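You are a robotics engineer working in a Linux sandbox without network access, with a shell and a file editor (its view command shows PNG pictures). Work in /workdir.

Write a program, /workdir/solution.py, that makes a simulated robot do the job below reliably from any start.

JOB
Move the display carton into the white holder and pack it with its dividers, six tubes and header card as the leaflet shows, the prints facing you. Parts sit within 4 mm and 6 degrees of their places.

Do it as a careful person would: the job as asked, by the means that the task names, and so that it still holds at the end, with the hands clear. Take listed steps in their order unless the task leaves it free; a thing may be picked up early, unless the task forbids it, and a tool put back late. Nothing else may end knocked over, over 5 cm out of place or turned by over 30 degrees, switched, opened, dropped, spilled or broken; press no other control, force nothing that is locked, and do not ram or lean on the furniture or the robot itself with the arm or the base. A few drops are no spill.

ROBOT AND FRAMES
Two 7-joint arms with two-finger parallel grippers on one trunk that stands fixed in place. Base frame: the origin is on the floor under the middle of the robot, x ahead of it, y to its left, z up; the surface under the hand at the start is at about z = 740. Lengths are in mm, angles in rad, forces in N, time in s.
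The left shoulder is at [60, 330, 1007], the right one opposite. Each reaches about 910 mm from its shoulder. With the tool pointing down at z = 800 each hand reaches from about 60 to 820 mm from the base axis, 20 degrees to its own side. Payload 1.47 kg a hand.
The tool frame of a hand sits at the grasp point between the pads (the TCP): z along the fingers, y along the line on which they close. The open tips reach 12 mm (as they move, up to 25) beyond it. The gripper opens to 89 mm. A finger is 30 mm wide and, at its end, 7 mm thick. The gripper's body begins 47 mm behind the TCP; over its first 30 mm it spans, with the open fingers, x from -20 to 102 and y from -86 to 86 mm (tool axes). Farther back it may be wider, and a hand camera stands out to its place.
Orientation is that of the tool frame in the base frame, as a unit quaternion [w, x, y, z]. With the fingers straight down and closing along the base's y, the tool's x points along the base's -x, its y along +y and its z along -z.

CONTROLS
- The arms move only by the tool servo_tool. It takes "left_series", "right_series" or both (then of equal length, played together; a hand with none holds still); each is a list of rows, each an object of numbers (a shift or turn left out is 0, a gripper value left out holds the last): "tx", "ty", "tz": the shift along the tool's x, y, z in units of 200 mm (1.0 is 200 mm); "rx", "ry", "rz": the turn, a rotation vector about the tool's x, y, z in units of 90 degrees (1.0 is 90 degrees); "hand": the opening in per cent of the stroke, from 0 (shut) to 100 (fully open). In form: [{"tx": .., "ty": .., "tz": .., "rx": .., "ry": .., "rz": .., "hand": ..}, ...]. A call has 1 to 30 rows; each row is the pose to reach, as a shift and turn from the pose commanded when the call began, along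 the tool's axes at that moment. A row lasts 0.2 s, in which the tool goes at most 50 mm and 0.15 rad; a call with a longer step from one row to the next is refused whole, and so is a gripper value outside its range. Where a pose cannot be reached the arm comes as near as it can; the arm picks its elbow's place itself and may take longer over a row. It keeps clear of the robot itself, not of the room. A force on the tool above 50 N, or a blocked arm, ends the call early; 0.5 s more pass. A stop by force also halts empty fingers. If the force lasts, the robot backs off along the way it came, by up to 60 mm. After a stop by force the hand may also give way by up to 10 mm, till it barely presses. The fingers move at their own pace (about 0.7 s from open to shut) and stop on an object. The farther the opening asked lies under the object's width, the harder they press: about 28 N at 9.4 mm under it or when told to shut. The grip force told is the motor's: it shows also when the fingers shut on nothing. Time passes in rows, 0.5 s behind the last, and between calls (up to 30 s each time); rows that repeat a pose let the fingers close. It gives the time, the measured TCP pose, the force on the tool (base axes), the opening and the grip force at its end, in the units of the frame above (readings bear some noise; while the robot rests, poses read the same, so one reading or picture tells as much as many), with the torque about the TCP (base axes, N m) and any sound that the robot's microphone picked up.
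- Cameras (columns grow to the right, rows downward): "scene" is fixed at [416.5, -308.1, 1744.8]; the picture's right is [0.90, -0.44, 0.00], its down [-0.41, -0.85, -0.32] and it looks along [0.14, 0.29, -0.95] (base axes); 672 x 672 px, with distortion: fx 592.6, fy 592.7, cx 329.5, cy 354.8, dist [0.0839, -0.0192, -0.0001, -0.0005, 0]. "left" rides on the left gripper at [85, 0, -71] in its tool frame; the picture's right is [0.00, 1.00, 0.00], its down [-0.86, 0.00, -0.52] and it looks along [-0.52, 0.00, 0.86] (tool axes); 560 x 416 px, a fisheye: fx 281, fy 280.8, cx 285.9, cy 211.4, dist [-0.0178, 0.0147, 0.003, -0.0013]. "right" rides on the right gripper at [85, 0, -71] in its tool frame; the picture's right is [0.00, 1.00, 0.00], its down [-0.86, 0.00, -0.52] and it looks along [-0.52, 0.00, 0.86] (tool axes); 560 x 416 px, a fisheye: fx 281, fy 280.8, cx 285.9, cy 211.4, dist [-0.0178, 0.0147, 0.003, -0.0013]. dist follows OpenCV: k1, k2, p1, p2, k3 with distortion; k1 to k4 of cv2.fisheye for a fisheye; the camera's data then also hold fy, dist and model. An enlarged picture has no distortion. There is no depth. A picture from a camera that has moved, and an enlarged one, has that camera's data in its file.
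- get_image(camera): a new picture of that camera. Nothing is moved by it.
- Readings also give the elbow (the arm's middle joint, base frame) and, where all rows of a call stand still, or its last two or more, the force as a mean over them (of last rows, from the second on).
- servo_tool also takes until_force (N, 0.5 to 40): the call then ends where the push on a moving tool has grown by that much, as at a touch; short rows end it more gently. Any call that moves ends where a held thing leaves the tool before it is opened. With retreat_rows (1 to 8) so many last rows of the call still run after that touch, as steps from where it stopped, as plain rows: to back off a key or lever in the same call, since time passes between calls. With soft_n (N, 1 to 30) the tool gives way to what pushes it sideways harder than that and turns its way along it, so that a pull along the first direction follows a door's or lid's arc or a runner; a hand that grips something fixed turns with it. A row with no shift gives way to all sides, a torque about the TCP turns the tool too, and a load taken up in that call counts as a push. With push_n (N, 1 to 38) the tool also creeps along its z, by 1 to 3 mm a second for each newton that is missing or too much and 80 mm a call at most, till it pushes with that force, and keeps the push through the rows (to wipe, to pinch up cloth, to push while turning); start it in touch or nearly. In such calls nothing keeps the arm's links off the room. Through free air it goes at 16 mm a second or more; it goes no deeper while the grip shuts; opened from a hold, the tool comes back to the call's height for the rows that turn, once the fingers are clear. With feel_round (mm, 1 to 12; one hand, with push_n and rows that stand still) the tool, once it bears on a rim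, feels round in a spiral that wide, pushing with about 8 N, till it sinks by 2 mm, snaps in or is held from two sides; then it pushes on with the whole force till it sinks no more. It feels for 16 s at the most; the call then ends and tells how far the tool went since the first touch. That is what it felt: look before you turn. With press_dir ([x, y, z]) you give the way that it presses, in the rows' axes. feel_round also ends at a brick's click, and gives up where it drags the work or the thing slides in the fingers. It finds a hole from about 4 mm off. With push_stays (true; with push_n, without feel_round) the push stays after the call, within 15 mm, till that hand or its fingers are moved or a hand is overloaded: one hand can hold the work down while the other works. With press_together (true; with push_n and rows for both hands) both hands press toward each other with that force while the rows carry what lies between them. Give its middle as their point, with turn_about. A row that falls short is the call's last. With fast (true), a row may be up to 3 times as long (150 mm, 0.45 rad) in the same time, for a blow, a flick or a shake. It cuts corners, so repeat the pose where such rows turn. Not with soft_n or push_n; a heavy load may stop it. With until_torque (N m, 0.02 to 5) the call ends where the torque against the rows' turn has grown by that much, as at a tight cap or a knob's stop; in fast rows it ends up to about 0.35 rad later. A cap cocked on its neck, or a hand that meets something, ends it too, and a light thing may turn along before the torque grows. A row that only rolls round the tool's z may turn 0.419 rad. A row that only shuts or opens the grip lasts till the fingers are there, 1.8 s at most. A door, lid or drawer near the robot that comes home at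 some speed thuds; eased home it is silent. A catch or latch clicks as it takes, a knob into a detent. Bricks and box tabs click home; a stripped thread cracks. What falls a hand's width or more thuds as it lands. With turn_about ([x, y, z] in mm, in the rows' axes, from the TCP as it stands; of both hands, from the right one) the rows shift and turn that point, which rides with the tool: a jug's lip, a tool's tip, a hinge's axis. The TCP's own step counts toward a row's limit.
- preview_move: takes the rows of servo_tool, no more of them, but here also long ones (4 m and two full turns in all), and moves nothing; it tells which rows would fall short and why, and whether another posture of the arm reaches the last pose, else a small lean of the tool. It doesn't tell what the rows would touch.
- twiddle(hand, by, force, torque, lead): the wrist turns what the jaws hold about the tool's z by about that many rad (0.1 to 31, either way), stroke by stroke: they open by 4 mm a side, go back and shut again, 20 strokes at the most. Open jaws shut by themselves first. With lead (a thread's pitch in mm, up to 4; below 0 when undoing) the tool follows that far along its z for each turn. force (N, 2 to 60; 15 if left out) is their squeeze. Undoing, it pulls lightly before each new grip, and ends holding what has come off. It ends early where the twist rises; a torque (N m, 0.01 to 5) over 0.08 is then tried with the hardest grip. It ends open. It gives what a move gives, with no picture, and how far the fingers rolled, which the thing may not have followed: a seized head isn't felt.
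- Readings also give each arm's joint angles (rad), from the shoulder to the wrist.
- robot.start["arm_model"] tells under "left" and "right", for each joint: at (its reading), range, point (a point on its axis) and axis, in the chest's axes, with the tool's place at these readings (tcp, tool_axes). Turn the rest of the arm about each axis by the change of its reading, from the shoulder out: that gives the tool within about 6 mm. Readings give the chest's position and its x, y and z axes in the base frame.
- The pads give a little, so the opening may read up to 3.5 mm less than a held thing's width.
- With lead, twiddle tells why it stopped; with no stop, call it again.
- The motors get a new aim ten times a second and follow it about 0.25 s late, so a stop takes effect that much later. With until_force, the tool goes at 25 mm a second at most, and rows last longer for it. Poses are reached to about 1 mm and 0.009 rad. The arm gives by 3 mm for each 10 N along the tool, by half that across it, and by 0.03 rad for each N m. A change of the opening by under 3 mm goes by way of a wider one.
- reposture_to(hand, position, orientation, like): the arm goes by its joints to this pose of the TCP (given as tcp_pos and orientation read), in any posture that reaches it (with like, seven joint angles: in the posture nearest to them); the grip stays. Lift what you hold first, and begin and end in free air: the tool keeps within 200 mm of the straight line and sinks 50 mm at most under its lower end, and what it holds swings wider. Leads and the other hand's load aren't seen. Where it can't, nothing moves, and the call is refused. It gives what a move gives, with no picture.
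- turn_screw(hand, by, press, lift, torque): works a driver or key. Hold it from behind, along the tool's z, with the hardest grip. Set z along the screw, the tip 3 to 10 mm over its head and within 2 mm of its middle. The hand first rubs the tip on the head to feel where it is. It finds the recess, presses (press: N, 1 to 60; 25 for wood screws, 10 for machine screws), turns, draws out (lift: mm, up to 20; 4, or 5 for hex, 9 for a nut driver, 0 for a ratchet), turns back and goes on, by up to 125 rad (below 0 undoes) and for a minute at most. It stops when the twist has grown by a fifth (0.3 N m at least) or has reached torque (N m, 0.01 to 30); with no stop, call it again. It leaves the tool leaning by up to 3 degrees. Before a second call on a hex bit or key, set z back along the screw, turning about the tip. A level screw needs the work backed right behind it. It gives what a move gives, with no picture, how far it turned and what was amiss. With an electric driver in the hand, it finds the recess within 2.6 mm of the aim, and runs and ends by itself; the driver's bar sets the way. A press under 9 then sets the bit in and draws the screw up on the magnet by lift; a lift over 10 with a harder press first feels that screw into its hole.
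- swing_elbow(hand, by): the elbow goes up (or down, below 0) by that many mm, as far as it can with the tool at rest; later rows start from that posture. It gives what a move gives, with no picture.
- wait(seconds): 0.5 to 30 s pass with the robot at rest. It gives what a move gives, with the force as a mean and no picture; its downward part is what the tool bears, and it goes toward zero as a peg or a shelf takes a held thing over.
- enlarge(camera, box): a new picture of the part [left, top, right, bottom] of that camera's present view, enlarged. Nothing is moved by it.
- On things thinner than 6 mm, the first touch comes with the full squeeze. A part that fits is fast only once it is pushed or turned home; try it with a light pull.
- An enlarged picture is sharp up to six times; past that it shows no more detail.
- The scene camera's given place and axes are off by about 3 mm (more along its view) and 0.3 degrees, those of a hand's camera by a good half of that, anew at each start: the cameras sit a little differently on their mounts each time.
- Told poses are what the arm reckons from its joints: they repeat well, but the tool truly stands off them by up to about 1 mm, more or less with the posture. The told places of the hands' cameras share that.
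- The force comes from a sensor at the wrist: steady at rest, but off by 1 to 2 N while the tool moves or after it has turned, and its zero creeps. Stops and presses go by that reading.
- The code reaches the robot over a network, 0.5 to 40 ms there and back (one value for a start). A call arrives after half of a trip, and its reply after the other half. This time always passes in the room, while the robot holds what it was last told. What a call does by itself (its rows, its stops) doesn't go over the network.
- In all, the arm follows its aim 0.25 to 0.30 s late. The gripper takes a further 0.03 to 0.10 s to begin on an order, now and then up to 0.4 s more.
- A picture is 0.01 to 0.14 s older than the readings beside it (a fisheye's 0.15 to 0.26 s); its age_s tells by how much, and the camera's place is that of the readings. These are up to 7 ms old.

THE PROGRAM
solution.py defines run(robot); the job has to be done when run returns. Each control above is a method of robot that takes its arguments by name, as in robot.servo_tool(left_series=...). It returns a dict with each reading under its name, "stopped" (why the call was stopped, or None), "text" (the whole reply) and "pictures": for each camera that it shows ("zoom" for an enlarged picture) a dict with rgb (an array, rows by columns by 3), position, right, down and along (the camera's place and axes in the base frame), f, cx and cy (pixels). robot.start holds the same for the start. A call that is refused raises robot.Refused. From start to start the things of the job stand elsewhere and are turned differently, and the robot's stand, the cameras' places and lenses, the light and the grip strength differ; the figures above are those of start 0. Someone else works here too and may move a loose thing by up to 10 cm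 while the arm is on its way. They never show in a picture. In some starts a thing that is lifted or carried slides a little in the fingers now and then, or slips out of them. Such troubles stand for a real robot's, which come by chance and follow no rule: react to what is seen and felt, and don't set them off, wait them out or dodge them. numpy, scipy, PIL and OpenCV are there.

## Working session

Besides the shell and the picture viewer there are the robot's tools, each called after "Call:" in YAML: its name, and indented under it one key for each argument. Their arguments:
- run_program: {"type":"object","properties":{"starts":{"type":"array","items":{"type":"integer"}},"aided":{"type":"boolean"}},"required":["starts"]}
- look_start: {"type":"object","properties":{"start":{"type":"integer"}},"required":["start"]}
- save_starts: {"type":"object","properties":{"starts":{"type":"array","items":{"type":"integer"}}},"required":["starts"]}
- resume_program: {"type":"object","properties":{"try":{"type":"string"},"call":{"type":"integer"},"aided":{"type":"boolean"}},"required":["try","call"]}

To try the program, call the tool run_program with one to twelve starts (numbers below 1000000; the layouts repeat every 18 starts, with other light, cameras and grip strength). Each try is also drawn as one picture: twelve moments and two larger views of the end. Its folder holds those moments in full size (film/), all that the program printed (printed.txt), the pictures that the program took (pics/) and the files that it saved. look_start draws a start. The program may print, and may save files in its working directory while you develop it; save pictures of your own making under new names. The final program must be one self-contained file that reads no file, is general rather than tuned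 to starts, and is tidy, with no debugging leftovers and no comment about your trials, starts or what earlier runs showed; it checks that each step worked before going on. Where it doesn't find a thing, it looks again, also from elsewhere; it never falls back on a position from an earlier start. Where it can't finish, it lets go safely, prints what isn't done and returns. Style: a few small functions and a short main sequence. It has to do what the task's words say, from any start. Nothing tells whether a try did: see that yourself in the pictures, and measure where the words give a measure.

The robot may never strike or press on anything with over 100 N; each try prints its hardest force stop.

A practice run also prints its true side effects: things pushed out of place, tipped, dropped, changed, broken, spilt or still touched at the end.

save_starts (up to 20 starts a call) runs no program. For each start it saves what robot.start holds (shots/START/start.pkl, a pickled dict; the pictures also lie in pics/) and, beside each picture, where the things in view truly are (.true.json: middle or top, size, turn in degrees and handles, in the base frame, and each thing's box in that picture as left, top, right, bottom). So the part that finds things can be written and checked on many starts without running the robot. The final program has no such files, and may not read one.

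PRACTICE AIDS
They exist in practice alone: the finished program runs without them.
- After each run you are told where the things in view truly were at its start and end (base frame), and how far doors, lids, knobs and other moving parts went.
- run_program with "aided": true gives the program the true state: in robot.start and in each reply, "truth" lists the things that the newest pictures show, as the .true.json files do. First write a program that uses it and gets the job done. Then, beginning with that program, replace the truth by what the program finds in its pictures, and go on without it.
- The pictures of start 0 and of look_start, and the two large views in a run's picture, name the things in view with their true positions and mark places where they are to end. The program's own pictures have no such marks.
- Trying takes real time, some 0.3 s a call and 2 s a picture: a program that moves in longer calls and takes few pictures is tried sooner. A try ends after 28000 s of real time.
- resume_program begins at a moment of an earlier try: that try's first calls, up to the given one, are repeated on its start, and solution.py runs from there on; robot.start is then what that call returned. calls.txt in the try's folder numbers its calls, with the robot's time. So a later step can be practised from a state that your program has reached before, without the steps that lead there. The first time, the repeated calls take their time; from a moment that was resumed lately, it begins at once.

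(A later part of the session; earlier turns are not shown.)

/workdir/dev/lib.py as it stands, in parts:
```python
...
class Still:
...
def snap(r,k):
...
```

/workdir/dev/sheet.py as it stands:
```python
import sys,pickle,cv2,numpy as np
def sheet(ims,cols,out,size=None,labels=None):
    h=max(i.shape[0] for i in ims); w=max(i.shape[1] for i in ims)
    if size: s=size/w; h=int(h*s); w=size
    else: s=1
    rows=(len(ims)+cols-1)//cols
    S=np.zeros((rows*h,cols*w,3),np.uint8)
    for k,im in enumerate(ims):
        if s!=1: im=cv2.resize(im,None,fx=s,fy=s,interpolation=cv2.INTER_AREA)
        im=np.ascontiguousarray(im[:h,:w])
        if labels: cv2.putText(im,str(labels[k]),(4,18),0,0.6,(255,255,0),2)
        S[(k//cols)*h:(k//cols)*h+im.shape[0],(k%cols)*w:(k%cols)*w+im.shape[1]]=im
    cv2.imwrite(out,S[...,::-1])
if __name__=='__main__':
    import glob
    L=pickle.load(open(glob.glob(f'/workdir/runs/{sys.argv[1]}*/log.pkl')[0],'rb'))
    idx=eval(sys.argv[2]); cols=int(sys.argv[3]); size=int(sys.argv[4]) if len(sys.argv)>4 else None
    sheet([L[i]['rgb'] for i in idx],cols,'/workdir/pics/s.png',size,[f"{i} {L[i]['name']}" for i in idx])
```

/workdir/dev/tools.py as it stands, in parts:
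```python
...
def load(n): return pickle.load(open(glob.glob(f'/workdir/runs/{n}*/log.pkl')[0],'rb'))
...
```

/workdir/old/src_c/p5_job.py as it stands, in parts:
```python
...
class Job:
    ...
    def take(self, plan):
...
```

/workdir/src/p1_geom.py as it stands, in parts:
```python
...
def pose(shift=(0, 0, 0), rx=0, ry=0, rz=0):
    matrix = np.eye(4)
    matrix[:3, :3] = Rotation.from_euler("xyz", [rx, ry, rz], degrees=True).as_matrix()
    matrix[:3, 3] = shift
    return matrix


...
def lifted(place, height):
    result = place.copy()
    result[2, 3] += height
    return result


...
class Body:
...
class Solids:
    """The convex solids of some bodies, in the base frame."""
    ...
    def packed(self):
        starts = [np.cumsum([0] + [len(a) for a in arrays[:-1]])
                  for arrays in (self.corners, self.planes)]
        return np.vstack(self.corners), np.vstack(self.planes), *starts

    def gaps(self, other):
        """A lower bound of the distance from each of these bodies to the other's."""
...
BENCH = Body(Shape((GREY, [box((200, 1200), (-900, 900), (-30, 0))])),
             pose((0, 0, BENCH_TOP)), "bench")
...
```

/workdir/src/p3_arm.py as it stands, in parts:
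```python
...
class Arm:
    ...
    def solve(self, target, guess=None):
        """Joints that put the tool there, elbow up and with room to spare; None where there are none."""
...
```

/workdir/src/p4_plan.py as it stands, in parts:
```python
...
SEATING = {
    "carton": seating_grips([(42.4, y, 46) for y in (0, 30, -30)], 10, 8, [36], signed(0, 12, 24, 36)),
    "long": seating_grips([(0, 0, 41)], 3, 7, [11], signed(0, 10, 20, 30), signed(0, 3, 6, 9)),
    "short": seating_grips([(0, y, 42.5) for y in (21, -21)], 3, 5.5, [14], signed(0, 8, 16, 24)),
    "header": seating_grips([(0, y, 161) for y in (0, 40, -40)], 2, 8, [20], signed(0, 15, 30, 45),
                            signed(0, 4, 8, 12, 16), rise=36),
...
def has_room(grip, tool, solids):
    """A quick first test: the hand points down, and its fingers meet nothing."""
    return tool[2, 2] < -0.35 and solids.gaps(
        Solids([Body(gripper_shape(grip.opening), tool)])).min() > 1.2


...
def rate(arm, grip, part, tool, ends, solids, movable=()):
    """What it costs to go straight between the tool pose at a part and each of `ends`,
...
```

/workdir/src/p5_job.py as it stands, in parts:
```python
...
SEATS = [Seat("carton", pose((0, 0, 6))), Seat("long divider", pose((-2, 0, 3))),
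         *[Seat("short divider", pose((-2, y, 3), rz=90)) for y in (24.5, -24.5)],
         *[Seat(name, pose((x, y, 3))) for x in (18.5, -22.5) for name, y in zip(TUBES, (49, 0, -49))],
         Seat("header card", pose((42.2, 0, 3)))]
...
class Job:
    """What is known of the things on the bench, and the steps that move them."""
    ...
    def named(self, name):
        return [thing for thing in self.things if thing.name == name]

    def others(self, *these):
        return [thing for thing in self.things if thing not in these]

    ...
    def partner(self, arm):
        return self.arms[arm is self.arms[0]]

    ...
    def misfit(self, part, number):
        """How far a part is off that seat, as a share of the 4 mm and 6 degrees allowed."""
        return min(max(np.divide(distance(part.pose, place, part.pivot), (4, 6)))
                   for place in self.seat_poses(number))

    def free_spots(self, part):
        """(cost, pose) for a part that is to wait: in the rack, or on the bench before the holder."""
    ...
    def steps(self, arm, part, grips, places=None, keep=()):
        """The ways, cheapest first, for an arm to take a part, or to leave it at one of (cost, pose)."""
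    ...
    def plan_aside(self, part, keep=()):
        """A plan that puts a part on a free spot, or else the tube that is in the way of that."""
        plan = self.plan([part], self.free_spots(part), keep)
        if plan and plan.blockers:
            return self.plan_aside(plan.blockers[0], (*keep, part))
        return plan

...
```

```bash
cd /workdir/dev; cat ed.py; cat t78.py; echo ----; cat t79.py; echo ----; cat lib.py; echo ---; cat t40.py; ls ../ ; ls ../tries 2>/dev/null | tail -30
```

```text
def sub(p,pairs):
    p='/workdir/'+p; s=open(p).read()
    for a,b in pairs:
        if isinstance(a,tuple):
            assert s.count(a[0])==1,(p,a[0],s.count(a[0])); i=s.index(a[0]); j=s.index(a[1],i) if a[1] else len(s); s=s[:i]+b+s[j:]
        else:
            assert s.count(a)==1,(p,a,s.count(a)); s=s.replace(a,b)
    open(p,'w').write(s)
exec(open('lib.py').read())
_s=search; N=[]
def search(*a,**k):
    r=_s(*a,**k); N.append(round(float(r),2)); return r
job,b,V,s=snap('024_start278',5); Q=[]
def q(th,*a):
    x=Job.fitted(job,th,*a); Q.append(round(float(x[0]),2)); return x
job.fitted=q
for i in range(3):
    ok=job.locate(b,V,job.guesses(b)); print(ok,Q,N,b.pose[:3,3])
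savepics([overlay(v,[b],job.others(b)) for v in V]+[classim(v) for v in V],cols=4,size=480)
----
exec(open('lib.py').read())
j,b,V,s=snap('024_start275',88); b.pose=s['after']; job=Job(Still(0)); job.things=j.things
for n,seat in enumerate(SEATS):
    c=[o for o in job.named(seat.name) if o is not b]; o=min(c,key=lambda o:job.misfit(o,n))
    if n not in (8,10): job.packed[n]=o
h=job.named('header card')[0]
print([len(job.steps(a,h,SEATING['header'])) for a in job.arms],[len(job.steps(a,h,SEATING['header'],job.free_spots(h))) for a in job.arms])
p=job.plan_aside(h); print(p and p.cost, p and [x.name for x in p.blockers])
ims=[overlay(v,job.named('short divider')+job.named('long divider'),job.things[:0]+[o for o in job.things if 'divider' not in o.name])[100:-100,100:-100] for v in V if v.bend is None]
savepics(ims,cols=4,size=480)
----
import glob,json,pickle,time,sys
for f in sorted(glob.glob('/workdir/src/p*.py')): exec(compile(open(f).read(),f,'exec'))
from sheet import sheet
np.set_printoptions(precision=2,suppress=True,linewidth=170)
def L_(s): return pickle.load(open(sorted(glob.glob(f'/workdir/runs/00[789]_start{s}/log.pkl'))[-1],'rb'))
def mkviews(L,mounts=None):
    mounts=mounts or {h:Body(None,np.eye(4)) for h in ('left','right')}
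    V=[];grey={}
    for p in L:
        if p['cam']=='scene': continue
        rb=[Body(gripper_shape(round(g)),T) for g,T in zip(p['gap'],(p['TL'],p['TR']))]
        v=View(p,p['TL'] if p['cam']=='left' else p['TR'],mounts[p['cam']],grey.get(p['cam']),rb); grey[p['cam']]=v.grey; v.tag=p['name']; v.cam=p['cam']; V.append(v)
    return V,mounts
def truths(L):
    out=[]
    for p in L:
        for t in p['truth'] or []:
            if not any(o['name']==t['name'] and norm(np.array(o['centre'])-t['centre'])<10 for o in out): out.append(t)
    return out
def overlay(v,bodies,others=(),scale=1,col=(0,255,0)):
    im=cv2.resize(v.rgb,None,fx=scale,fy=scale,interpolation=cv2.INTER_CUBIC)
    for b in bodies:
        m=v.match_edges(b,[o for o in list(bodies)+list(others) if o is not b],2)
        for u in v.project(carried(b.pose,m.points)): cv2.circle(im,tuple(np.round(((u+.5)*scale-.5)*4).astype(int)),2,col,-1,cv2.LINE_AA,2)
    return im
PAL=np.array([(255,0,255),(128,128,128),(255,255,255),(0,0,0),(160,90,20),(240,220,150),(255,150,170),(200,0,40),(150,240,170),(0,110,40)],float)
def classim(v):
    m=v.membership[:10].copy(); m[0]=1-m.sum(0); return np.einsum('chw,ck->hwk',m,PAL).clip(0,255).astype(np.uint8)
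def yaw_of(T): return np.degrees(np.arctan2(-T[0,1],T[1,1]))
def tilt_of(T): return np.degrees(np.arccos(T[2,2].clip(-1,1)))
def calib(L,V):
    for v,k in ((V[1],0),(V[3],1)):
        g=v.robot_bodies[k]; g.shape=gripper_shape(L[1]['gap'][k])
        fit_edges([g],[v],[],{v.mount:np.array([2,2,2,.01,.01,.01])},4)
def err(b,T):
    c=[t for t in T if b.name.split()[-1] in t['name'].split() and (b.name.split()[0] in t['name'] or 'tube' in b.name)]
    if not c: return f"({b.pose[0,3]:.0f},{b.pose[1,3]:.0f},{yaw_of(b.pose):.0f})"
    t=min(c,key=lambda t:norm(t['centre']-b.middle)); m=360 if b.name=='carton' else 180
    return f"[{norm(t['centre']-b.middle):.0f},{(yaw_of(b.pose)-90-t['yaw']+m/2)%m-m/2:.0f},{tilt_of(b.pose)-t['tilt']:.0f}]"
class Still:
    class Refused(Exception): pass
    def __init__(s,k): s.start=pickle.load(open(f'/workdir/shots/{k%18}/start.pkl','rb'))
def loadW(s): return [Body(SHAPES[n],p,n) for n,p in pickle.load(open(f'/workdir/dev/W{s}.pkl','rb'))]
from PIL import Image
def rundir(r): return sorted(glob.glob(f'/workdir/runs/{r}*'))[-1]
_S={}
_P={}
def picfile(d,n):
    if d not in _P:
        ns=[int(l.split()[0]) for l in open(d+'/calls.txt') if l.split()[3] in ('get_image','enlarge')]
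        fs=sorted(glob.glob(d+'/pics/*.png'),key=lambda f:int(f.split('/')[-1].split('_')[0])); fs=[f for f in fs if '/000_' not in f]
        _P[d]=dict(zip(ns,fs)); _P[d]['ref']=[int(l[1:].split()[0]) for l in open(d+'/dbg.txt') if 'REFUSED' in l]
    return _P[d][n-sum(r<n for r in _P[d]['ref'])]
_G={}
def regrey(d,v):
    if int(d.split('/')[-1][:3])>14: return v['grey']
    if d not in _G:
        _G[d]={}
        for u in _S[d][0]['views'][:2]:
            pic=dict(u['meta'],rgb=np.array(Image.open(picfile(d,u['meta']['n'])).convert('RGB')))
            _G[d][tuple(u['grey'])]=View(pic,u['tool0'],Body(None,u['mount']),None,[]).grey
    return _G[d][tuple(v['grey'])]
def snap(r,k):
    d=rundir(r)
    if d not in _S: _S[d]=pickle.load(open(d+'/snaps.pkl','rb'))
    s=_S[d][k]; V=[]
    for v in s['views']:
        f=picfile(d,v['meta']['n'])
        pic=dict(v['meta'],rgb=np.array(Image.open(f).convert('RGB')))
        rb=[Body(Shape(*[(c,[p]) for c,p in zip(cs,ps)]),T) for cs,ps,T in v['rb']]
        w=View(pic,v['tool0'],Body(None,v['mount']),regrey(d,v),rb); w.pose=v['pose']; w.tool0=v['tool0']; V.append(w)
    job=Job.__new__(Job); job.things=[Body(SHAPES[n],p,n) for n,p in s['others']]; job.packed={}
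    b=Body(SHAPES[s['name']],s['before'],s['name']); job.things.append(b)
    return job,b,V,s
def savepics(ims,name='s',cols=4,size=400):
    ims=[cv2.resize(i,(size,int(size*i.shape[0]/i.shape[1])),interpolation=cv2.INTER_AREA) for i in ims]
    h=max(i.shape[0] for i in ims); rows=(len(ims)+cols-1)//cols; out=np.zeros((rows*h,cols*size,3),np.uint8)
    for k,i in enumerate(ims): out[k//cols*h:k//cols*h+i.shape[0],k%cols*size:(k%cols+1)*size]=i
    Image.fromarray(out).save(f'/workdir/pics/{name}.png')
---
exec(open('lib.py').read())
for r in sys.argv[1:]:
    j,b,V,s=snap(r,0); sn=_S[rundir(r)]; t0=time.time()
    T=s['truth']
    job=Job(Still(int(r.split('start')[1]))); Q={}
    q0=job.fitted
    def q(th,*a):
        r=q0(th,*a); Q.setdefault(th,[]).append(round(float(r[0]),2)); return r
    job.fitted=q
    job.take_stock(V[:4],FIXTURES); job.take_stock(V[:4])
    print(r,round(time.time()-t0),' '.join(f"{'' if b in job.things else '!'}{b.name[:3]}{max(Q[b])}{err(b,T)}" for b in Q),flush=True); del _S[rundir(r)]
dev
mk.sh
old
pics
runs
shots
solution.py
src
start0
```

```bash
cd /workdir/dev; export OMP_NUM_THREADS=1 OPENBLAS_NUM_THREADS=1; cp -r ../src ../old/src_j
cat > t80.py <<'E'
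exec(open('lib.py').read())
j,b,V,s=snap('024_start275',88); b.pose=s['after']; job=Job(Still(0)); job.things=j.things
for n,seat in enumerate(SEATS):
    c=[o for o in job.named(seat.name) if o is not b]; o=min(c,key=lambda o:job.misfit(o,n))
    if n not in (8,10): job.packed[n]=o
h=job.named('header card')[0]
print([(t.name,t.pose[:3,3].round()) for t in job.things])
sp=job.free_spots(h); print(len(sp),[(c,p[:3,3].round()) for c,p in sp])
for a in job.arms:
  for c,p in sp:
    solids=Solids([BENCH]+job.others(h)+job.perched[job.partner(a)]); fixed=Solids([BENCH]+job.others(h))
    r=[has_room(g,p@g.held,fixed) for g in SEATING['header']]
    print(a.side,c,sum(r),len(r))
    g=SEATING['header'][0]; tool=p@g.held
    gs=[g for g in SEATING['header'] if g.cost<1]
    for g in gs:
        tool=p@g.held; jn=a.solve(tool); 
        if jn is None: print('  no IK'); continue
        bodies=a.bodies(jn,g.opening,tool); gp=solids.gaps(Solids(bodies)); print('  ',solids.bodies[gp.argmin()].name,gp.min().round(1),Solids([Body(h.shape,p)]).gaps(Solids(bodies)), a.solve(lifted(tool,g.rise),jn) is not None)
E
python t80.py
```

```text
[('parcel', array([ 923., -379.,  740.])), ('parcel', array([925., 481., 741.])), ('leaflet', array([912.,  36., 739.])), ('tray', array([ 624., -220.,  740.])), ('holder', array([606.,  51., 740.])), ('rack', array([700., 321., 740.])), ('carton', array([607.,  52., 746.])), ('header card', array([649.,  52., 749.])), ('long divider', array([606.,  52., 750.])), ('short divider', array([606.,  28., 749.])), ('short divider', array([606.,  77., 749.])), ('cream tube', array([626., 101., 749.])), ('pink tube', array([625.,   1., 749.])), ('green tube', array([626.,  52., 749.])), ('cream tube', array([585., 100., 749.])), ('pink tube', array([585.,   3.,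 749.])), ('green tube', array([587.,  57., 749.]))]
4 [(0, array([752., 321., 746.])), (0, array([752., 321., 746.])), (150, array([754., 322., 916.])), (150, array([754., 322., 916.]))]
left 0 378 378
   parcel 89.5 [9.] False
   parcel 89.5 [9.] False
left 0 378 378
   parcel 89.5 [9.] False
   parcel 89.5 [9.] False
left 150 0 378
  no IK
  no IK
left 150 0 378
  no IK
  no IK
right 0 378 378
  no IK
  no IK
right 0 378 378
  no IK
  no IK
right 150 0 378
  no IK
  no IK
right 150 0 378
  no IK
  no IK
```

```bash
cd /workdir/dev; export OMP_NUM_THREADS=1 OPENBLAS_NUM_THREADS=1
cat > t80.py <<'E'
exec(open('lib.py').read())
j,b,V,s=snap('024_start275',88); b.pose=s['after']; job=Job(Still(5)); job.things=j.things
for n,seat in enumerate(SEATS):
    c=[o for o in job.named(seat.name) if o is not b]; o=min(c,key=lambda o:job.misfit(o,n))
    if n not in (8,10): job.packed[n]=o
h=job.named('header card')[0]
sp=job.free_spots(h)
for a in job.arms:
  for c,p in sp[:1]:
    solids=Solids([BENCH]+job.others(h)+job.perched[job.partner(a)]); fixed=Solids([BENCH]+job.others(h))
    C=Counter()
    for g in SEATING['header']:
        tool=p@g.held; jn=a.solve(tool); 
        if jn is None: C['noik']+=1; continue
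        if a.solve(lifted(tool,g.rise),jn) is None: C['nolift']+=1; continue
        bodies=a.bodies(jn,g.opening,tool); gp=solids.gaps(Solids(bodies)); 
        C['ok' if rate(a,g,Body(h.shape,p),tool,[lifted(tool,g.rise)],solids)[0]<np.inf else 'rate '+solids.bodies[gp.argmin()].name+str(gp.min().round())]+=1
    print(a.side,C)
print([len(job.steps(a,h,SEATING['header'],sp)) for a in job.arms])
p=job.plan_aside(h); print(p and (p.cost,p.take.arm.side,p.leave.arm.side))
E
python t80.py; grep -n "header" ../runs/024_start275/printed.txt | head; grep -n -i "header" ../runs/024_start275/dbg.txt | cut -c1-200 | tail -30
```

```text
left Counter({'noik': 198, 'nolift': 180})
right Counter({'noik': 378})
[0, 0]
None
12:Not done: green tube, header card
1:[0 0s] cwd /workdir/runs/024_start275 {'drop': {'tube': 0.3, 'header': 1.0}, 'where': [0.3, 1.6], 'attempts': 8, 'times': 1}
18:[24 46s]    see#10 header card ok [1.28, 0.78, 0.76, 0.76, 0.56, 0.75, 0.5, 0.47, 1.33, 0.82, 0.78, 0.8, 1.33, 0.82, 0.79, 0.8] [750.9 321.1 746.1] y0.0 t0.8 moved 1107.0/0.8 ERR[-1.   1.4  0.1] y0
33:[27 77s]    see#25 header card ok [1.68, 0.92, 1.08, 1.14] [752.1 320.7 746.1] y0.1 t0.8 moved 1.2/0.1 ERR[0.1 1.1 0.1] y0.1 t-0.2
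207:[483 896s] PLAN 10->10 L header card c39 w2 [752.1 320.7 746.1] y0.1 t0.8  lean 3/0 cpu 7
209:[491 913s]    see#79 header card ok [1.7, 0.83, 1.12, 1.06] [752.2 321.6 745.5] y0.1 t0.8 moved 0.8/0.2 ERR[ 0.3  1.7 -0.5] y0.1 t-0.2
214:[505 932s]    see#80 header card ok [1.82, 1.09, 1.07, 1.06] [650.   50.6 826.2] y-0.4 t0.3 moved 2.1/0.3 ERR[-0.6  0.4  0.2] y-0.4 t0.3
215:[512 950s]    see#81 header card ok [1.58, 1.14, 1.39, 1.39] [648.8  52.1 749.1] y-0.3 t0.3 moved 1.0/0.1 ERR[-0.8  0.9  0.1] y-0.3 t0.3
```

```bash
cd /workdir/dev; sed -n '205,260p' ../runs/024_start275/dbg.txt | cut -c1-220; cat ../runs/024_start275/printed.txt; cat hook.py
```

```text
[483 896s]    see#78 pink tube ok [1.33] [584.9   3.3 749.1] y179.5 t0.3 moved 0.4/0.2 ERR[0.2 1.2 0.1] y-0.5 t0.3
[483 896s]    misfit 9 0.12
[483 896s] PLAN 10->10 L header card c39 w2 [752.1 320.7 746.1] y0.1 t0.8  lean 3/0 cpu 7
[484 907s]    route left [936, 991, 1003, 1010, 957]
[491 913s]    see#79 header card ok [1.7, 0.83, 1.12, 1.06] [752.2 321.6 745.5] y0.1 t0.8 moved 0.8/0.2 ERR[ 0.3  1.7 -0.5] y0.1 t-0.2
[494 919s]    misfit 10 72.33
[497 924s]    grasp left gap 2.2 extra 0.3 F [-2.3, 0.6, 1.3]
[498 926s] MISHAP out of reach
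[498 926s]    route left [957, 1020, 1060, 1060, 1000]
[505 932s]    see#80 header card ok [1.82, 1.09, 1.07, 1.06] [650.   50.6 826.2] y-0.4 t0.3 moved 2.1/0.3 ERR[-0.6  0.4  0.2] y-0.4 t0.3
[512 950s]    see#81 header card ok [1.58, 1.14, 1.39, 1.39] [648.8  52.1 749.1] y-0.3 t0.3 moved 1.0/0.1 ERR[-0.8  0.9  0.1] y-0.3 t0.3
[512 950s]    misfit 10 0.22
[512 950s]    route left [999, 1095]
[521 965s]    see#82 cream tube ok [1.55] [626.3 100.4 749.2] y-179.6 t0.3 moved 0.3/0.6 ERR[-0.5  1.3  0.2] y0.4 t0.3
[521 965s]    misfit 4 0.10
[521 965s]    see#83 green tube ok [1.44] [626.2  51.6 749. ] y-180.0 t0.3 moved 0.5/0.6 ERR[-0.6  1.5  0. ] y0.0 t0.3
[521 965s]    misfit 5 0.04
[521 965s]    see#84 pink tube ok [1.53] [625.1   1.3 748.9] y1.5 t0.3 moved 2.2/1.9 ERR[ 0.3  1.2 -0.1] y-0.5 t0.3
[521 965s]    misfit 6 0.39
[521 965s]    see#85 cream tube ok [1.49] [585.4 100.4 749.3] y1.3 t0.3 moved 0.9/1.8 ERR[-0.4  1.2  0.3] y1.3 t0.3
[521 965s]    misfit 7 0.26
[521 965s]    see#86 green tube ok [1.49] [586.6  57.  749.2] y0.1 t0.3 moved 5.5/0.3 ERR[-0.2  0.8  0.2] y0.1 t-0.7
[521 965s]    misfit 8 1.34
[521 965s]    see#87 pink tube ok [1.59] [584.9   3.2 749.1] y-179.9 t0.3 moved 0.2/0.6 ERR[0.1 1.1 0.1] y0.1 t0.3
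[521 965s]    misfit 9 0.10
[521 965s] MISHAP no way to get at the green tube
[521 965s] LET GO
[521 965s] SURVEY
[521 965s]    route right [1095, 1173]
[522 998s]    route left [1095, 1173]
[529 1002s]    route right [1174, 1095]
[530 1006s]    route left [1172, 1095]
[537 1011s]    see#88 green tube ok [1.25, 1.32] [586.7  56.7 749.2] y-179.9 t0.0 moved 953.3/179.9 ERR[-0.2  0.7  0.2] y0.1 t-1.0
[537 1011s] MISHAP no way to get at the green tube
[537 1011s] LET GO
[537 1011s] SURVEY
[537 1011s]    route right [1094, 1173]
[538 1044s]    route left [1095, 1173]
[545 1049s]    route right [1173, 1095]
[546 1053s]    route left [1173, 1095]
[553 1058s]    see#89 green tube ok [1.26, 1.31] [586.8  56.7 749.2] y0.1 t0.0 moved 953.3/0.1 ERR[-0.2  0.7  0.2] y0.1 t-1.0
[553 1058s] MISHAP no way to get at the green tube
[553 1058s] LET GO
[553 1058s] SURVEY
[553 1058s]    route right [1094, 1173]
[554 1091s]    route left [1094, 1173]
[561 1096s]    route right [1173, 1095]
[562 1100s]    route left [1173, 1095]
[569 1105s]    see#90 green tube ok [1.23, 1.32, 1.32, 1.32] [586.2  58.1 749.8] y0.2 t1.1 moved 953.6/1.1 ERR[-0.5  1.   0.8] y0.2 t0.1
[569 1105s] MISHAP no way to get at the green tube
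[569 1105s] LET GO
[569 1105s] SURVEY
[569 1105s]    route right [1095, 1173]
[570 1138s]    route left [1094, 1173]
[577 1143s]    route right [1172, 1095]
[578 1146s]    route left [1173, 1095]
green tube: practice drop
cream tube: practice drop
pink tube: practice drop
green tube: no way to get at the green tube
green tube: no way to get at the green tube
green tube: no way to get at the green tube
green tube: no way to get at the green tube
green tube: no way to get at the green tube
green tube: no way to get at the green tube
green tube: no way to get at the green tube
green tube: no way to get at the green tube
Not done: green tube, header card


# ======================= development harness
import pickle as _pk, time as _tm, traceback as _tb
_run = run
def run(robot):
    np.set_printoptions(precision=1, suppress=True, linewidth=200)
    out = open("dbg.txt", "w"); S = dict(n=0, truth={}, t=0.0); snaps = []; calls = []
    def say(*a): print(f"[{S['n']} {S['t']:.0f}s]", *a, file=out, flush=True)
    class Proxy:
        start, Refused = robot.start, robot.Refused
        def __getattr__(self, name):
            def f(**kw):
                S["n"] += 1
                try: r = getattr(robot, name)(**kw)
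                except robot.Refused as e:
                    say("REFUSED", name, e, {k: np.round(v, 2) for k, v in kw.items() if k in ("position", "like")}); raise
                S["t"] = r.get("time_s", S["t"])
                if r.get("truth") is not None and r.get("pictures"):
                    if S.get("tn", -9) < S["n"] - 1: S["truth"] = {}
                    S["tn"] = S["n"]
                    for t in r["truth"]: S["truth"][t["name"], tuple(t["centre"])] = t
                for p in (r.get("pictures") or {}).values(): p["n"] = S["n"]
                calls.append((name, kw, {k: v for k, v in r.items() if k != "pictures"}))
                if r["stopped"] and "as much as was asked" not in r["stopped"]: say("   stopped:", str(r["stopped"])[:150])
                for w in ("thud", "click", "crack"):
                    if w in r["text"]: say("   sound:", w)
                return r
            return f
    def yaw(T): return np.degrees(np.arctan2(-T[0, 1], T[1, 1]))
    def tilt(T): return np.degrees(np.arccos(T[2, 2].clip(-1, 1)))
    def show(T): return f"{T[:3,3]} y{yaw(T):.1f} t{tilt(T):.1f}"
    def err(b):
        c = [t for t in S["truth"].values() if b.name.split()[-1] in t["name"].split() and (b.name.split()[0] in t["name"] or "tube" in b.name)]
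        if not c: return ""
        t = min(c, key=lambda t: norm(t["centre"] - b.middle)); m = 360 if b.name == "carton" else 180
        return f"ERR{b.middle - t['centre']} y{(yaw(b.pose)-90-t['yaw']+m/2)%m-m/2:.1f} t{tilt(b.pose)-t['tilt']:.1f}"
    vi = View.__init__
    def vinit(self, picture, *a):
        vi(self, picture, *a); self.meta = {k: v for k, v in picture.items() if k != "rgb"}; self.tool0 = self.pose
    View.__init__ = vinit
    def vsnap(v): return dict(meta=v.meta, tool0=v.tool0, pose=v.pose, mount=v.mount.pose, grey=v.grey, rb=[(b.shape.colours, b.shape.corners, b.pose) for b in v.robot_bodies])
    def wrap(cls, name):
        old = getattr(cls, name)
        def deco(new): setattr(cls, name, lambda self, *a, **k: new(old, self, *a, **k))
        return deco
    Q = []
    @wrap(Job, "fitted")
    def _(old, self, *a):
        q = old(self, *a); Q.append(round(float(q[0]), 2)); return q
    @wrap(Job, "locate")
    def _(old, self, thing, views, *a, **k):
        Q.clear(); before = thing.pose; r = old(self, thing, views, *a, **k)
        snaps.append(dict(n=S["n"], name=thing.name, before=before, after=thing.pose, others=[(b.name, b.pose) for b in self.others(thing)], views=[vsnap(v) for v in views], truth=list(S["truth"].values())))
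        d = distance(before, thing.pose, thing.pivot)
        say(f"   see#{len(snaps)-1}", thing.name, "ok" if r else "FAIL", Q, show(thing.pose), f"moved {d[0]:.1f}/{d[1]:.1f}", err(thing)); return r
    @wrap(Job, "forget_moved")
    def _(old, self, views, *a):
        seen = agreement(self.things, views); r = old(self, views, *a)
        low = [(b.name, round(float(v[0]), 2), int(v[1])) for b, v in seen.items() if v[0] < 0.45 and v[1] > 300 and b.name not in FIXTURES]
        if low or r: say("   low", low, "GONE" if r else "", [b.name for b in r])
        return r
    @wrap(Job, "next_move")
    def _(old, self, number):
        t0 = _tm.process_time(); plan, k = r = old(self, number); t, l = plan.take, plan.leave; A = t.place @ t.grip.taken; B = l.place @ l.grip.held
        say(f"PLAN {number}->{k}", t.arm.side[0].upper() + ("" if t.arm is l.arm else "+"), plan.part.name, f"c{plan.cost:.0f} w{t.grip.width}", show(t.place), "" if k is not None else "-> " + show(l.place), f"lean {tilt(-A):.0f}/{tilt(-B):.0f}", f"cpu {_tm.process_time()-t0:.0f}"); return r
    @wrap(Job, "grasp")
    def _(old, self, step, part):
        old(self, step, part); say("   grasp", step.arm.side, "gap", step.arm.gap, "extra", round((inv(step.grip.held) @ inv(self.in_hand))[2, 3], 1), "F", step.arm.readings[step.arm.side + "_wrist_force"])
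    import json as _js, os as _os, random as _rd
    cfg = _js.load(open("/workdir/dev/cfg.json")); dropped = Counter(); say("cwd", _os.getcwd(), cfg)
    globals()["ATTEMPTS"] = cfg.get("attempts", ATTEMPTS)
    @wrap(Job, "fill")
    def _(old, self, number):
        if number in cfg.get("skip", []): return True
        r = old(self, number)
        if not r: say("UNFILLED", number)
        return r or (number > 1 and cfg.get("go_on", False))
    if cfg.get("survey_only"): Job.fill = lambda self, n: False
    if cfg.get("skip"): Job.inspect = lambda self: True
    @wrap(Job, "carry")
    def _(old, self, arm, part, place):
        if _rd.random() < cfg.get("drop", {}).get(kind(part), 0) and dropped[part.name] < cfg.get("times", 1):
            dropped[part.name] += 1; a, b = arm.tool, place @ inv(self.in_hand); f = min(1, max(0, _rd.uniform(*cfg.get("where", [0, 1]))))
            mid = nudged(a, np.r_[f * (b - a)[:3, 3], f * np.degrees(turn_between(a, b))], np.zeros(3))
            tl = cfg.get("tilt", {}).get(kind(part), 1.5)
            mid = nudged(mid, np.array([_rd.gauss(0, s) for s in (1, 1, 0, tl, tl, 1.5)]).clip(-45, 45), np.zeros(3))
            low = min(c[:, 2].min() for c in Solids([Body(part.shape, mid @ self.in_hand)]).corners)
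            try: self.travel(arm, lifted(mid, BENCH_TOP + (140 if 0 < f < 1 else _rd.uniform(*((85, 140) if f else (65, 120)))) - low), part)
            except Mishap: return old(self, arm, part, place)
            say("FORCED DROP", part.name, round(f, 2)); arm.open_to(arm.gap + 6); arm.open_to(0); raise Mishap("practice drop")
        return old(self, arm, part, place)
    @wrap(Arm, "route")
    def _(old, self, *a):
        r = old(self, *a); say("   route", self.side, [int(self.tool_at(q)[2, 3]) for q in r]); return r
    @wrap(Arm, "slide")
    def _(old, self, target, *a, **k):
        r = old(self, target, *a, **k); d = distance(self.tool, target); F = np.array(self.readings[self.side + "_wrist_force"])
        if d[0] > 3.5 or norm(F) > 6: say("   slide", k, "off", (self.tool - target)[:3, 3], f"{d[1]:.1f}", "F", F, "gap", self.gap)
        return r
    @wrap(Job, "misfit")
    def _(old, self, part, number):
        r = old(self, part, number); say(f"   misfit {number} {r:.2f}"); return r
    @wrap(Job, "survey")
    def _(old, self, *a): say("SURVEY"); return old(self, *a)
    @wrap(Job, "let_go")
    def _(old, self, *a): say("LET GO"); return old(self, *a)
    @wrap(Job, "put_away")
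    def _(old, self, *a): say("PUT AWAY"); return old(self, *a)
    mi = Mishap.__init__
    def minit(self, *a): say("MISHAP", *a); mi(self, *a)
    Mishap.__init__ = minit
    t0 = _tm.time()
    try: _run(Proxy())
    except Exception: say(_tb.format_exc()); raise
    finally:
        say("END wall", round(_tm.time() - t0), "cpu", round(_tm.process_time()))
        _pk.dump(snaps, open("snaps.pkl", "wb")); _pk.dump(calls, open("calls.pkl", "wb"))
```

```bash
cd /workdir/dev; export OMP_NUM_THREADS=1 OPENBLAS_NUM_THREADS=1; cat fin.py; python fin.py 023; python fin.py 024; ls ../runs | tr '\n' ' ' | cut -c1-3000
```

```text
import sys,glob,pickle,numpy as np
np.set_printoptions(precision=1,suppress=True,linewidth=200)
for d in sorted(glob.glob(f'/workdir/runs/{sys.argv[1]}*')):
    C=pickle.load(open(d+'/calls.pkl','rb')); T={}
    tr=[c[2]['truth'] for c in C if c[0] in('get_image','enlarge') and c[2].get('truth')][-4:]
    for t in sum(tr,[]): T[t['name'],tuple(np.round(np.array(t['centre'])/10))]=t
    car=[t for t in T.values() if 'carton' in t['name']][0]; h=[t for t in T.values() if 'header' in t['name']][0]
    print(d.split('_')[-1],np.array(car['centre']),car['yaw'],'header',np.array(h['centre'])-car['centre'],h['yaw'],h['tilt'],'tubes',[ (round(t['centre'][0]-car['centre'][0],1),round(t['centre'][1]-car['centre'][1],1),t['tilt']) for t in T.values() if 'tube' in t['name']])
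start252 [ 607. -149.  779.] -90.0 header [44. -1. 55.] -90.0 1 tubes [(-22.0, 49.0, 0), (19.0, 49.0, 0), (19.0, 0.0, 0), (-22.0, 0.0, 0), (20.0, -48.0, 0), (-22.0, -49.0, 0)]
start253 [608. -99. 779.] -90.0 header [43.  0. 55.] -90.0 0 tubes [(18.0, 49.0, 0), (-22.0, 49.0, 0), (18.0, -1.0, 0), (-23.0, 0.0, 0), (-22.0, -50.0, 0), (18.0, -51.0, 0)]
start255 [ 608. -100.  779.] -90.0 header [41.  2. 55.] -90.0 0 tubes [(-22.0, 49.0, 0), (18.0, 49.0, 0), (19.0, 0.0, 0), (-23.0, 1.0, 0), (18.0, -48.0, 0), (-23.0, -49.0, 0)]
start256 [607. -50. 779.] -90.0 header [42.  1. 55.] -90.0 1 tubes [(-22.0, 48.0, 0), (18.0, 49.0, 0), (19.0, 0.0, 0), (-22.0, -1.0, 0), (19.0, -49.0, 0), (-21.0, -50.0, 0)]
start258 [608.  -1. 779.] -90.0 header [42.  0. 55.] -90.0 0 tubes [(19.0, 49.0, 0), (-22.0, 49.0, 0), (18.0, 1.0, 0), (-23.0, 0.0, 0), (-23.0, -48.0, 0), (19.0, -49.0, 0)]
start259 [608. -50. 779.] -90.0 header [43.  1. 55.] -90.0 0 tubes [(-22.0, 50.0, 0), (19.0, 49.0, 0), (19.0, -1.0, 0), (-22.0, 0.0, 0), (19.0, -48.0, 0), (-22.0, -49.0, 0)]
start261 [606.  -1. 779.] -90.0 header [43. -1. 55.] -90.0 0 tubes [(-26.0, 50.0, 0), (14.0, 51.0, 0), (-23.0, 0.0, 0), (18.0, 0.0, 0), (-23.0, -49.0, 0), (16.0, -49.0, 0)]
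start262 [608. -50. 779.] -90.0 header [42.  1. 55.] -90.0 0 tubes [(-22.0, 50.0, 0), (19.0, 49.0, 0), (19.0, 0.0, 0), (-22.0, 1.0, 0), (20.0, -49.0, 0), (-22.0, -49.0, 0)]
start263 [ 607. -101.  779.] -90.0 header [43.  0. 55.] -89.0 0 tubes [(19.0, 50.0, 0), (-21.0, 49.0, 0), (20.0, 1.0, 0), (-22.0, 0.0, 0), (-22.0, -49.0, 0), (20.0, -49.0, 0)]
start266 [657.   1. 779.] -90.0 header [42. -1. 55.] -90.0 0 tubes [(18.0, 49.0, 0), (-22.0, 48.0, 0), (-22.0, -2.0, 0), (19.0, -1.0, 0), (19.0, -50.0, 0), (-23.0, -49.0, 0)]
start267 [658.   1. 779.] -90.0 header [42. -1. 55.] -90.0 0 tubes [(-22.0, 48.0, 0), (19.0, 49.0, 0), (19.0, -1.0, 0), (-22.0, 0.0, 0), (-23.0, -49.0, 0), (18.0, -50.0, 0)]
start269 [ 608. -100.  779.] -90.0 header [41.  1. 55.] -90.0 1 tubes [(19.0, 49.0, 0), (-22.0, 49.0, 0), (19.0, 0.0, 0), (-23.0, 1.0, 0), (19.0, -49.0, 0), (-23.0, -49.0, 0)]
start272 [ 606. -149.  779.] -90.0 header [41. -1. 55.] -90.0 1 tubes [(19.0, 49.0, 0), (-23.0, 48.0, 0), (19.0, -1.0, 0), (-22.0, -1.0, 0), (-22.0, -50.0, 0), (19.0, -49.0, 0)]
start273 [ 607. -100.  779.] -90.0 header [129.  34. -35.] 0.0 90 tubes [(-22.0, 50.0, 0), (19.0, 49.0, 0), (19.0, 0.0, 0), (-22.0, 1.0, 0), (-22.0, -48.0, 0), (18.0, -49.0, 0)]
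start275 [608.  51. 779.] -90.0 header [42.  0. 55.] -90.0 0 tubes [(19.0, 48.0, 0), (-22.0, 48.0, 0), (19.0, -1.0, 0), (-21.0, 5.0, 1), (17.0, -51.0, 0), (-23.0, -49.0, 0)]
start278 [463.  79. 773.] 52.0 header [290.  41.  58.] -90.0 1 tubes [(-59.0, -237.0, 0), (65.0, -489.0, 0), (125.0, -162.0, 0), (178.0, -662.0, 0), (145.0, -295.0, 0), (270.0, -269.0, 0)]
start279 [607.   0. 779.] -90.0 header [40. -1. 55.] -90.0 2 tubes [(-23.0, 48.0, 0), (18.0, 49.0, 0), (-22.0, -1.0, 0), (19.0, 0.0, 0), (-22.0, -49.0, 0), (21.0, -49.0, 0)]
start282 [ 608. -150.  779.] -90.0 header [41.  0. 55.] -90.0 1 tubes [(19.0, 49.0, 0), (-22.0, 48.0, 0), (-23.0, 0.0, 0), (18.0, 0.0, 0), (18.0, -49.0, 0), (-22.0, -50.0, 0)]
start283 [ 607. -149.  779.] -90.0 header [41.  0. 55.] -90.0 1 tubes [(19.0, 49.0, 0), (-22.0, 49.0, 0), (-22.0, 0.0, 0), (19.0, 1.0, 0), (-22.0, -48.0, 0), (19.0, -49.0, 0)]
start286 [ 608. -100.  779.] -90.0 header [44.  1. 55.] -90.0 1 tubes [(-22.0, 49.0, 0), (19.0, 49.0, 0), (-22.0, 0.0, 0), (19.0, 0.0, 0), (19.0, -49.0, 0), (-22.0, -49.0, 0)]
002_start6 003_start9 004_start9 006_start9 007_start9 008_start36 008_start37 008_start38 008_start39 008_start40 008_start41 008_start42 008_start43 008_start44 008_start45 008_start46 008_start47 009_start48 009_start49 009_start50 009_start51 009_start52 009_start53 010_start57 011_start57 011_start59 012_start55 012_start61 012_start64 012_start69 013_start56 013_start74 013_start75 013_start77 014_start80 014_start84 014_start85 014_start88 014_start92 014_start93 014_start95 014_start99 018_start109 018_start124 018_start137 018_start138 018_start147 018_start150 018_start151 018_start17 018_start19 018_start2 018_start26 018_start32 019_start162 019_start164 019_start166 019_start168 019_start170 019_start171 019_start173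 019_start174 019_start175 019_start176 019_start178 019_start179 020_start200 020_start201 020_start202 020_start203 020_start204 020_start205 020_start206 020_start207 021_start208 021_start209 021_start210 021_start211 021_start212 021_start213 021_start214 021_start215 022_start216 022_start217 022_start218 022_start219 022_start221 022_start222 022_start230 022_start231 023_start252 023_start253 023_start255 023_start256 023_start258 023_start259 023_start261 023_start262 023_start263 023_start266 023_start267 023_start269 024_start272 024_start273 024_start275 024_start278 024_start279 024_start282 024_start283 024_start286 
```

```bash
cd /workdir/dev; export OMP_NUM_THREADS=1 OPENBLAS_NUM_THREADS=1
cat > fin2.py <<'E'
import sys,glob,pickle,numpy as np
for r in sys.argv[1:]:
  for d in sorted(glob.glob(f'/workdir/runs/{r}*')):
    C=pickle.load(open(d+'/calls.pkl','rb')); hist=[]
    for i,c in enumerate(C):
        tr=c[2].get('truth')
        if c[0] in('get_image','enlarge') and tr:
            car=[t for t in tr if 'carton' in t['name']]
            ds=[t for t in tr if 'divider' in t['name'] and car and np.linalg.norm(np.array(t['centre'])-car[0]['centre'])<50]
            if len(ds)==3: 
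                h=tuple((round(t['centre'][0]-car[0]['centre'][0]),round(t['centre'][1]-car[0]['centre'][1]),round((t['yaw']+45)%90-45),round(t['tilt'])) for t in sorted(ds,key=lambda t:t['centre'][1]))
                hist.append((i,h))
    print(d.split('/')[-1],hist[0] if hist else '', '->',hist[-1] if hist else '')
E
python fin2.py 019 023 024
```

```text
019_start162 (169, ((-2, -24, 0, 0), (-1, 0, 0, 0), (-2, 25, 0, 0))) -> (394, ((-2, -24, 0, 0), (-1, 0, 0, 0), (-2, 25, 0, 0)))
019_start164 (200, ((-1, -25, 0, 0), (-2, 0, 0, 0), (-2, 24, 0, 0))) -> (418, ((-1, -25, 0, 0), (-2, 0, 0, 0), (-2, 24, 0, 0)))
019_start166 (133, ((-2, -25, 0, 0), (-2, 0, 0, 0), (-2, 24, 0, 0))) -> (441, ((-2, -25, 0, 0), (-2, 0, 0, 0), (-2, 24, 0, 0)))
019_start168 (154, ((-2, -25, 0, 0), (-2, -1, 0, 0), (-2, 24, 0, 0))) -> (378, ((-2, -25, 0, 0), (-2, -1, 0, 0), (-2, 24, 0, 0)))
019_start170 (191, ((-2, -25, 0, 0), (-2, 0, 0, 0), (-1, 24, 0, 0))) -> (394, ((-2, -25, 0, 0), (-2, 0, 0, 0), (-1, 24, 0, 0)))
019_start171 (127, ((-2, -25, 0, 0), (-2, 0, 0, 0), (-2, 25, 0, 0))) -> (330, ((-2, -25, 0, 0), (-2, 0, 0, 0), (-2, 25, 0, 0)))
019_start173 (127, ((-2, -26, 0, 0), (-3, -1, 0, 0), (-3, 23, 0, 0))) -> (455, ((-2, -26, 0, 0), (-3, -1, 0, 0), (-3, 23, 0, 0)))
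019_start174 (217, ((-2, -25, 0, 0), (-2, -1, 0, 0), (-1, 24, 0, 0))) -> (419, ((-2, -25, 0, 0), (-2, -1, 0, 0), (-1, 24, 0, 0)))
019_start175 (194, ((-2, -24, 1, 0), (-2, 0, 0, 0), (-2, 25, 0, 0))) -> (394, ((-2, -24, 1, 0), (-2, 0, 0, 0), (-2, 25, 0, 0)))
019_start176 (161, ((-2, -25, 0, 0), (-2, -1, 0, 0), (-2, 24, 0, 0))) -> (507, ((-2, -25, 0, 0), (-2, -1, 0, 0), (-2, 24, 0, 0)))
019_start178 (252, ((-2, -25, 0, 0), (-2, 0, 0, 0), (-2, 24, 0, 0))) -> (461, ((-2, -25, 0, 0), (-2, 0, 0, 0), (-2, 24, 0, 0)))
019_start179 (186, ((-2, -24, 1, 0), (-2, 0, 0, 0), (-2, 25, 0, 0))) -> (404, ((-2, -24, 1, 0), (-2, 0, 0, 0), (-2, 25, 0, 0)))
023_start252 (170, ((-2, -24, 1, 0), (-2, 0, 0, 0), (-2, 25, 0, 0))) -> (400, ((-2, -24, 1, 0), (-2, 0, 0, 0), (-2, 25, 0, 0)))
023_start253 (159, ((-2, -25, 0, 0), (-2, -1, 0, 0), (-2, 23, 0, 0))) -> (404, ((-2, -25, 0, 0), (-2, -1, 0, 0), (-2, 23, 0, 0)))
023_start255 (156, ((-2, -25, 0, 0), (-2, 0, 0, 0), (-3, 24, 0, 0))) -> (367, ((-2, -24, 0, 0), (-2, 1, 0, 0), (-2, 25, 0, 0)))
023_start256 (129, ((-2, -25, 1, 0), (-2, 0, 0, 0), (-2, 24, 0, 0))) -> (353, ((-2, -25, 1, 0), (-2, 0, 0, 0), (-2, 24, 0, 0)))
023_start258 (365, ((-1, -25, 0, 0), (-2, 0, 0, 0), (-2, 24, 0, 0))) -> (596, ((-1, -25, 0, 0), (-2, 0, 0, 0), (-2, 24, 0, 0)))
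023_start259 (162, ((-2, -24, 0, 0), (-2, 0, 0, 0), (-2, 24, 0, 0))) -> (453, ((-2, -24, 0, 0), (-2, 0, 0, 0), (-2, 24, 0, 0)))
023_start261 (132, ((-2, -25, 0, 0), (-2, 0, 0, 0), (-2, 24, 0, 0))) -> (758, ((-3, -25, 0, 0), (-3, 0, 0, 0), (-3, 25, 2, 1)))
023_start262 (183, ((-2, -24, 0, 0), (-2, 0, 0, 0), (-2, 25, 0, 0))) -> (416, ((-2, -24, 0, 0), (-2, 0, 0, 0), (-2, 25, 0, 0)))
023_start263 (127, ((-1, -24, 0, 0), (-1, 0, 0, 0), (-2, 25, 1, 0))) -> (370, ((-1, -24, 0, 0), (-1, 0, 0, 0), (-2, 25, 0, 0)))
023_start266 (156, ((-1, -25, 0, 0), (-2, 0, 0, 0), (-2, 24, 0, 0))) -> (400, ((-1, -25, 0, 0), (-2, 0, 0, 0), (-2, 24, 0, 0)))
023_start267 (304, ((-2, -25, 0, 0), (-2, -1, 0, 0), (-3, 24, 0, 0))) -> (564, ((-2, -25, 0, 0), (-2, -1, 0, 0), (-3, 24, 0, 0)))
023_start269 (188, ((-2, -24, 0, 0), (-2, 0, 0, 0), (-2, 24, 0, 0))) -> (390, ((-2, -24, 0, 0), (-2, 0, 0, 0), (-2, 24, 0, 0)))
024_start272 (178, ((-2, -25, 0, 0), (-1, 0, 0, 0), (-1, 25, 0, 0))) -> (620, ((-2, -26, 0, 0), (-2, -1, 0, 0), (-1, 24, 0, 0)))
024_start273 (131, ((-2, -24, 0, 0), (-2, 1, 0, 0), (-2, 25, 0, 0))) -> (512, ((-2, -24, 0, 0), (-2, 1, 0, 0), (-2, 25, 0, 0)))
024_start275 (159, ((-3, -24, 0, 0), (-3, 0, 0, 0), (-3, 24, 0, 0))) -> (632, ((-2, -24, -17, 0), (-1, 0, 0, 0), (-1, 25, -8, 0)))
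024_start278  -> 
024_start279 (137, ((-2, -25, 1, 0), (-2, -1, 1, 0), (-2, 23, 1, 0))) -> (531, ((-2, -25, 0, 0), (-2, -1, 1, 0), (-2, 23, 1, 0)))
024_start282 (228, ((-2, -25, 0, 0), (-2, 0, 0, 0), (-2, 24, 0, 0))) -> (705, ((-2, -25, 0, 0), (-2, 0, 0, 0), (-2, 24, 0, 0)))
024_start283 (238, ((-2, -25, 0, 0), (-2, 0, 0, 0), (-2, 25, 0, 0))) -> (715, ((-1, -24, 0, 0), (-1, 0, 0, 0), (-1, 25, 0, 0)))
024_start286 (163, ((-2, -24, 0, 0), (-1, 0, 0, 0), (-2, 24, 0, 0))) -> (412, ((-3, -25, -2, 0), (-2, -1, 0, 0), (-3, 24, -1, 0)))
```

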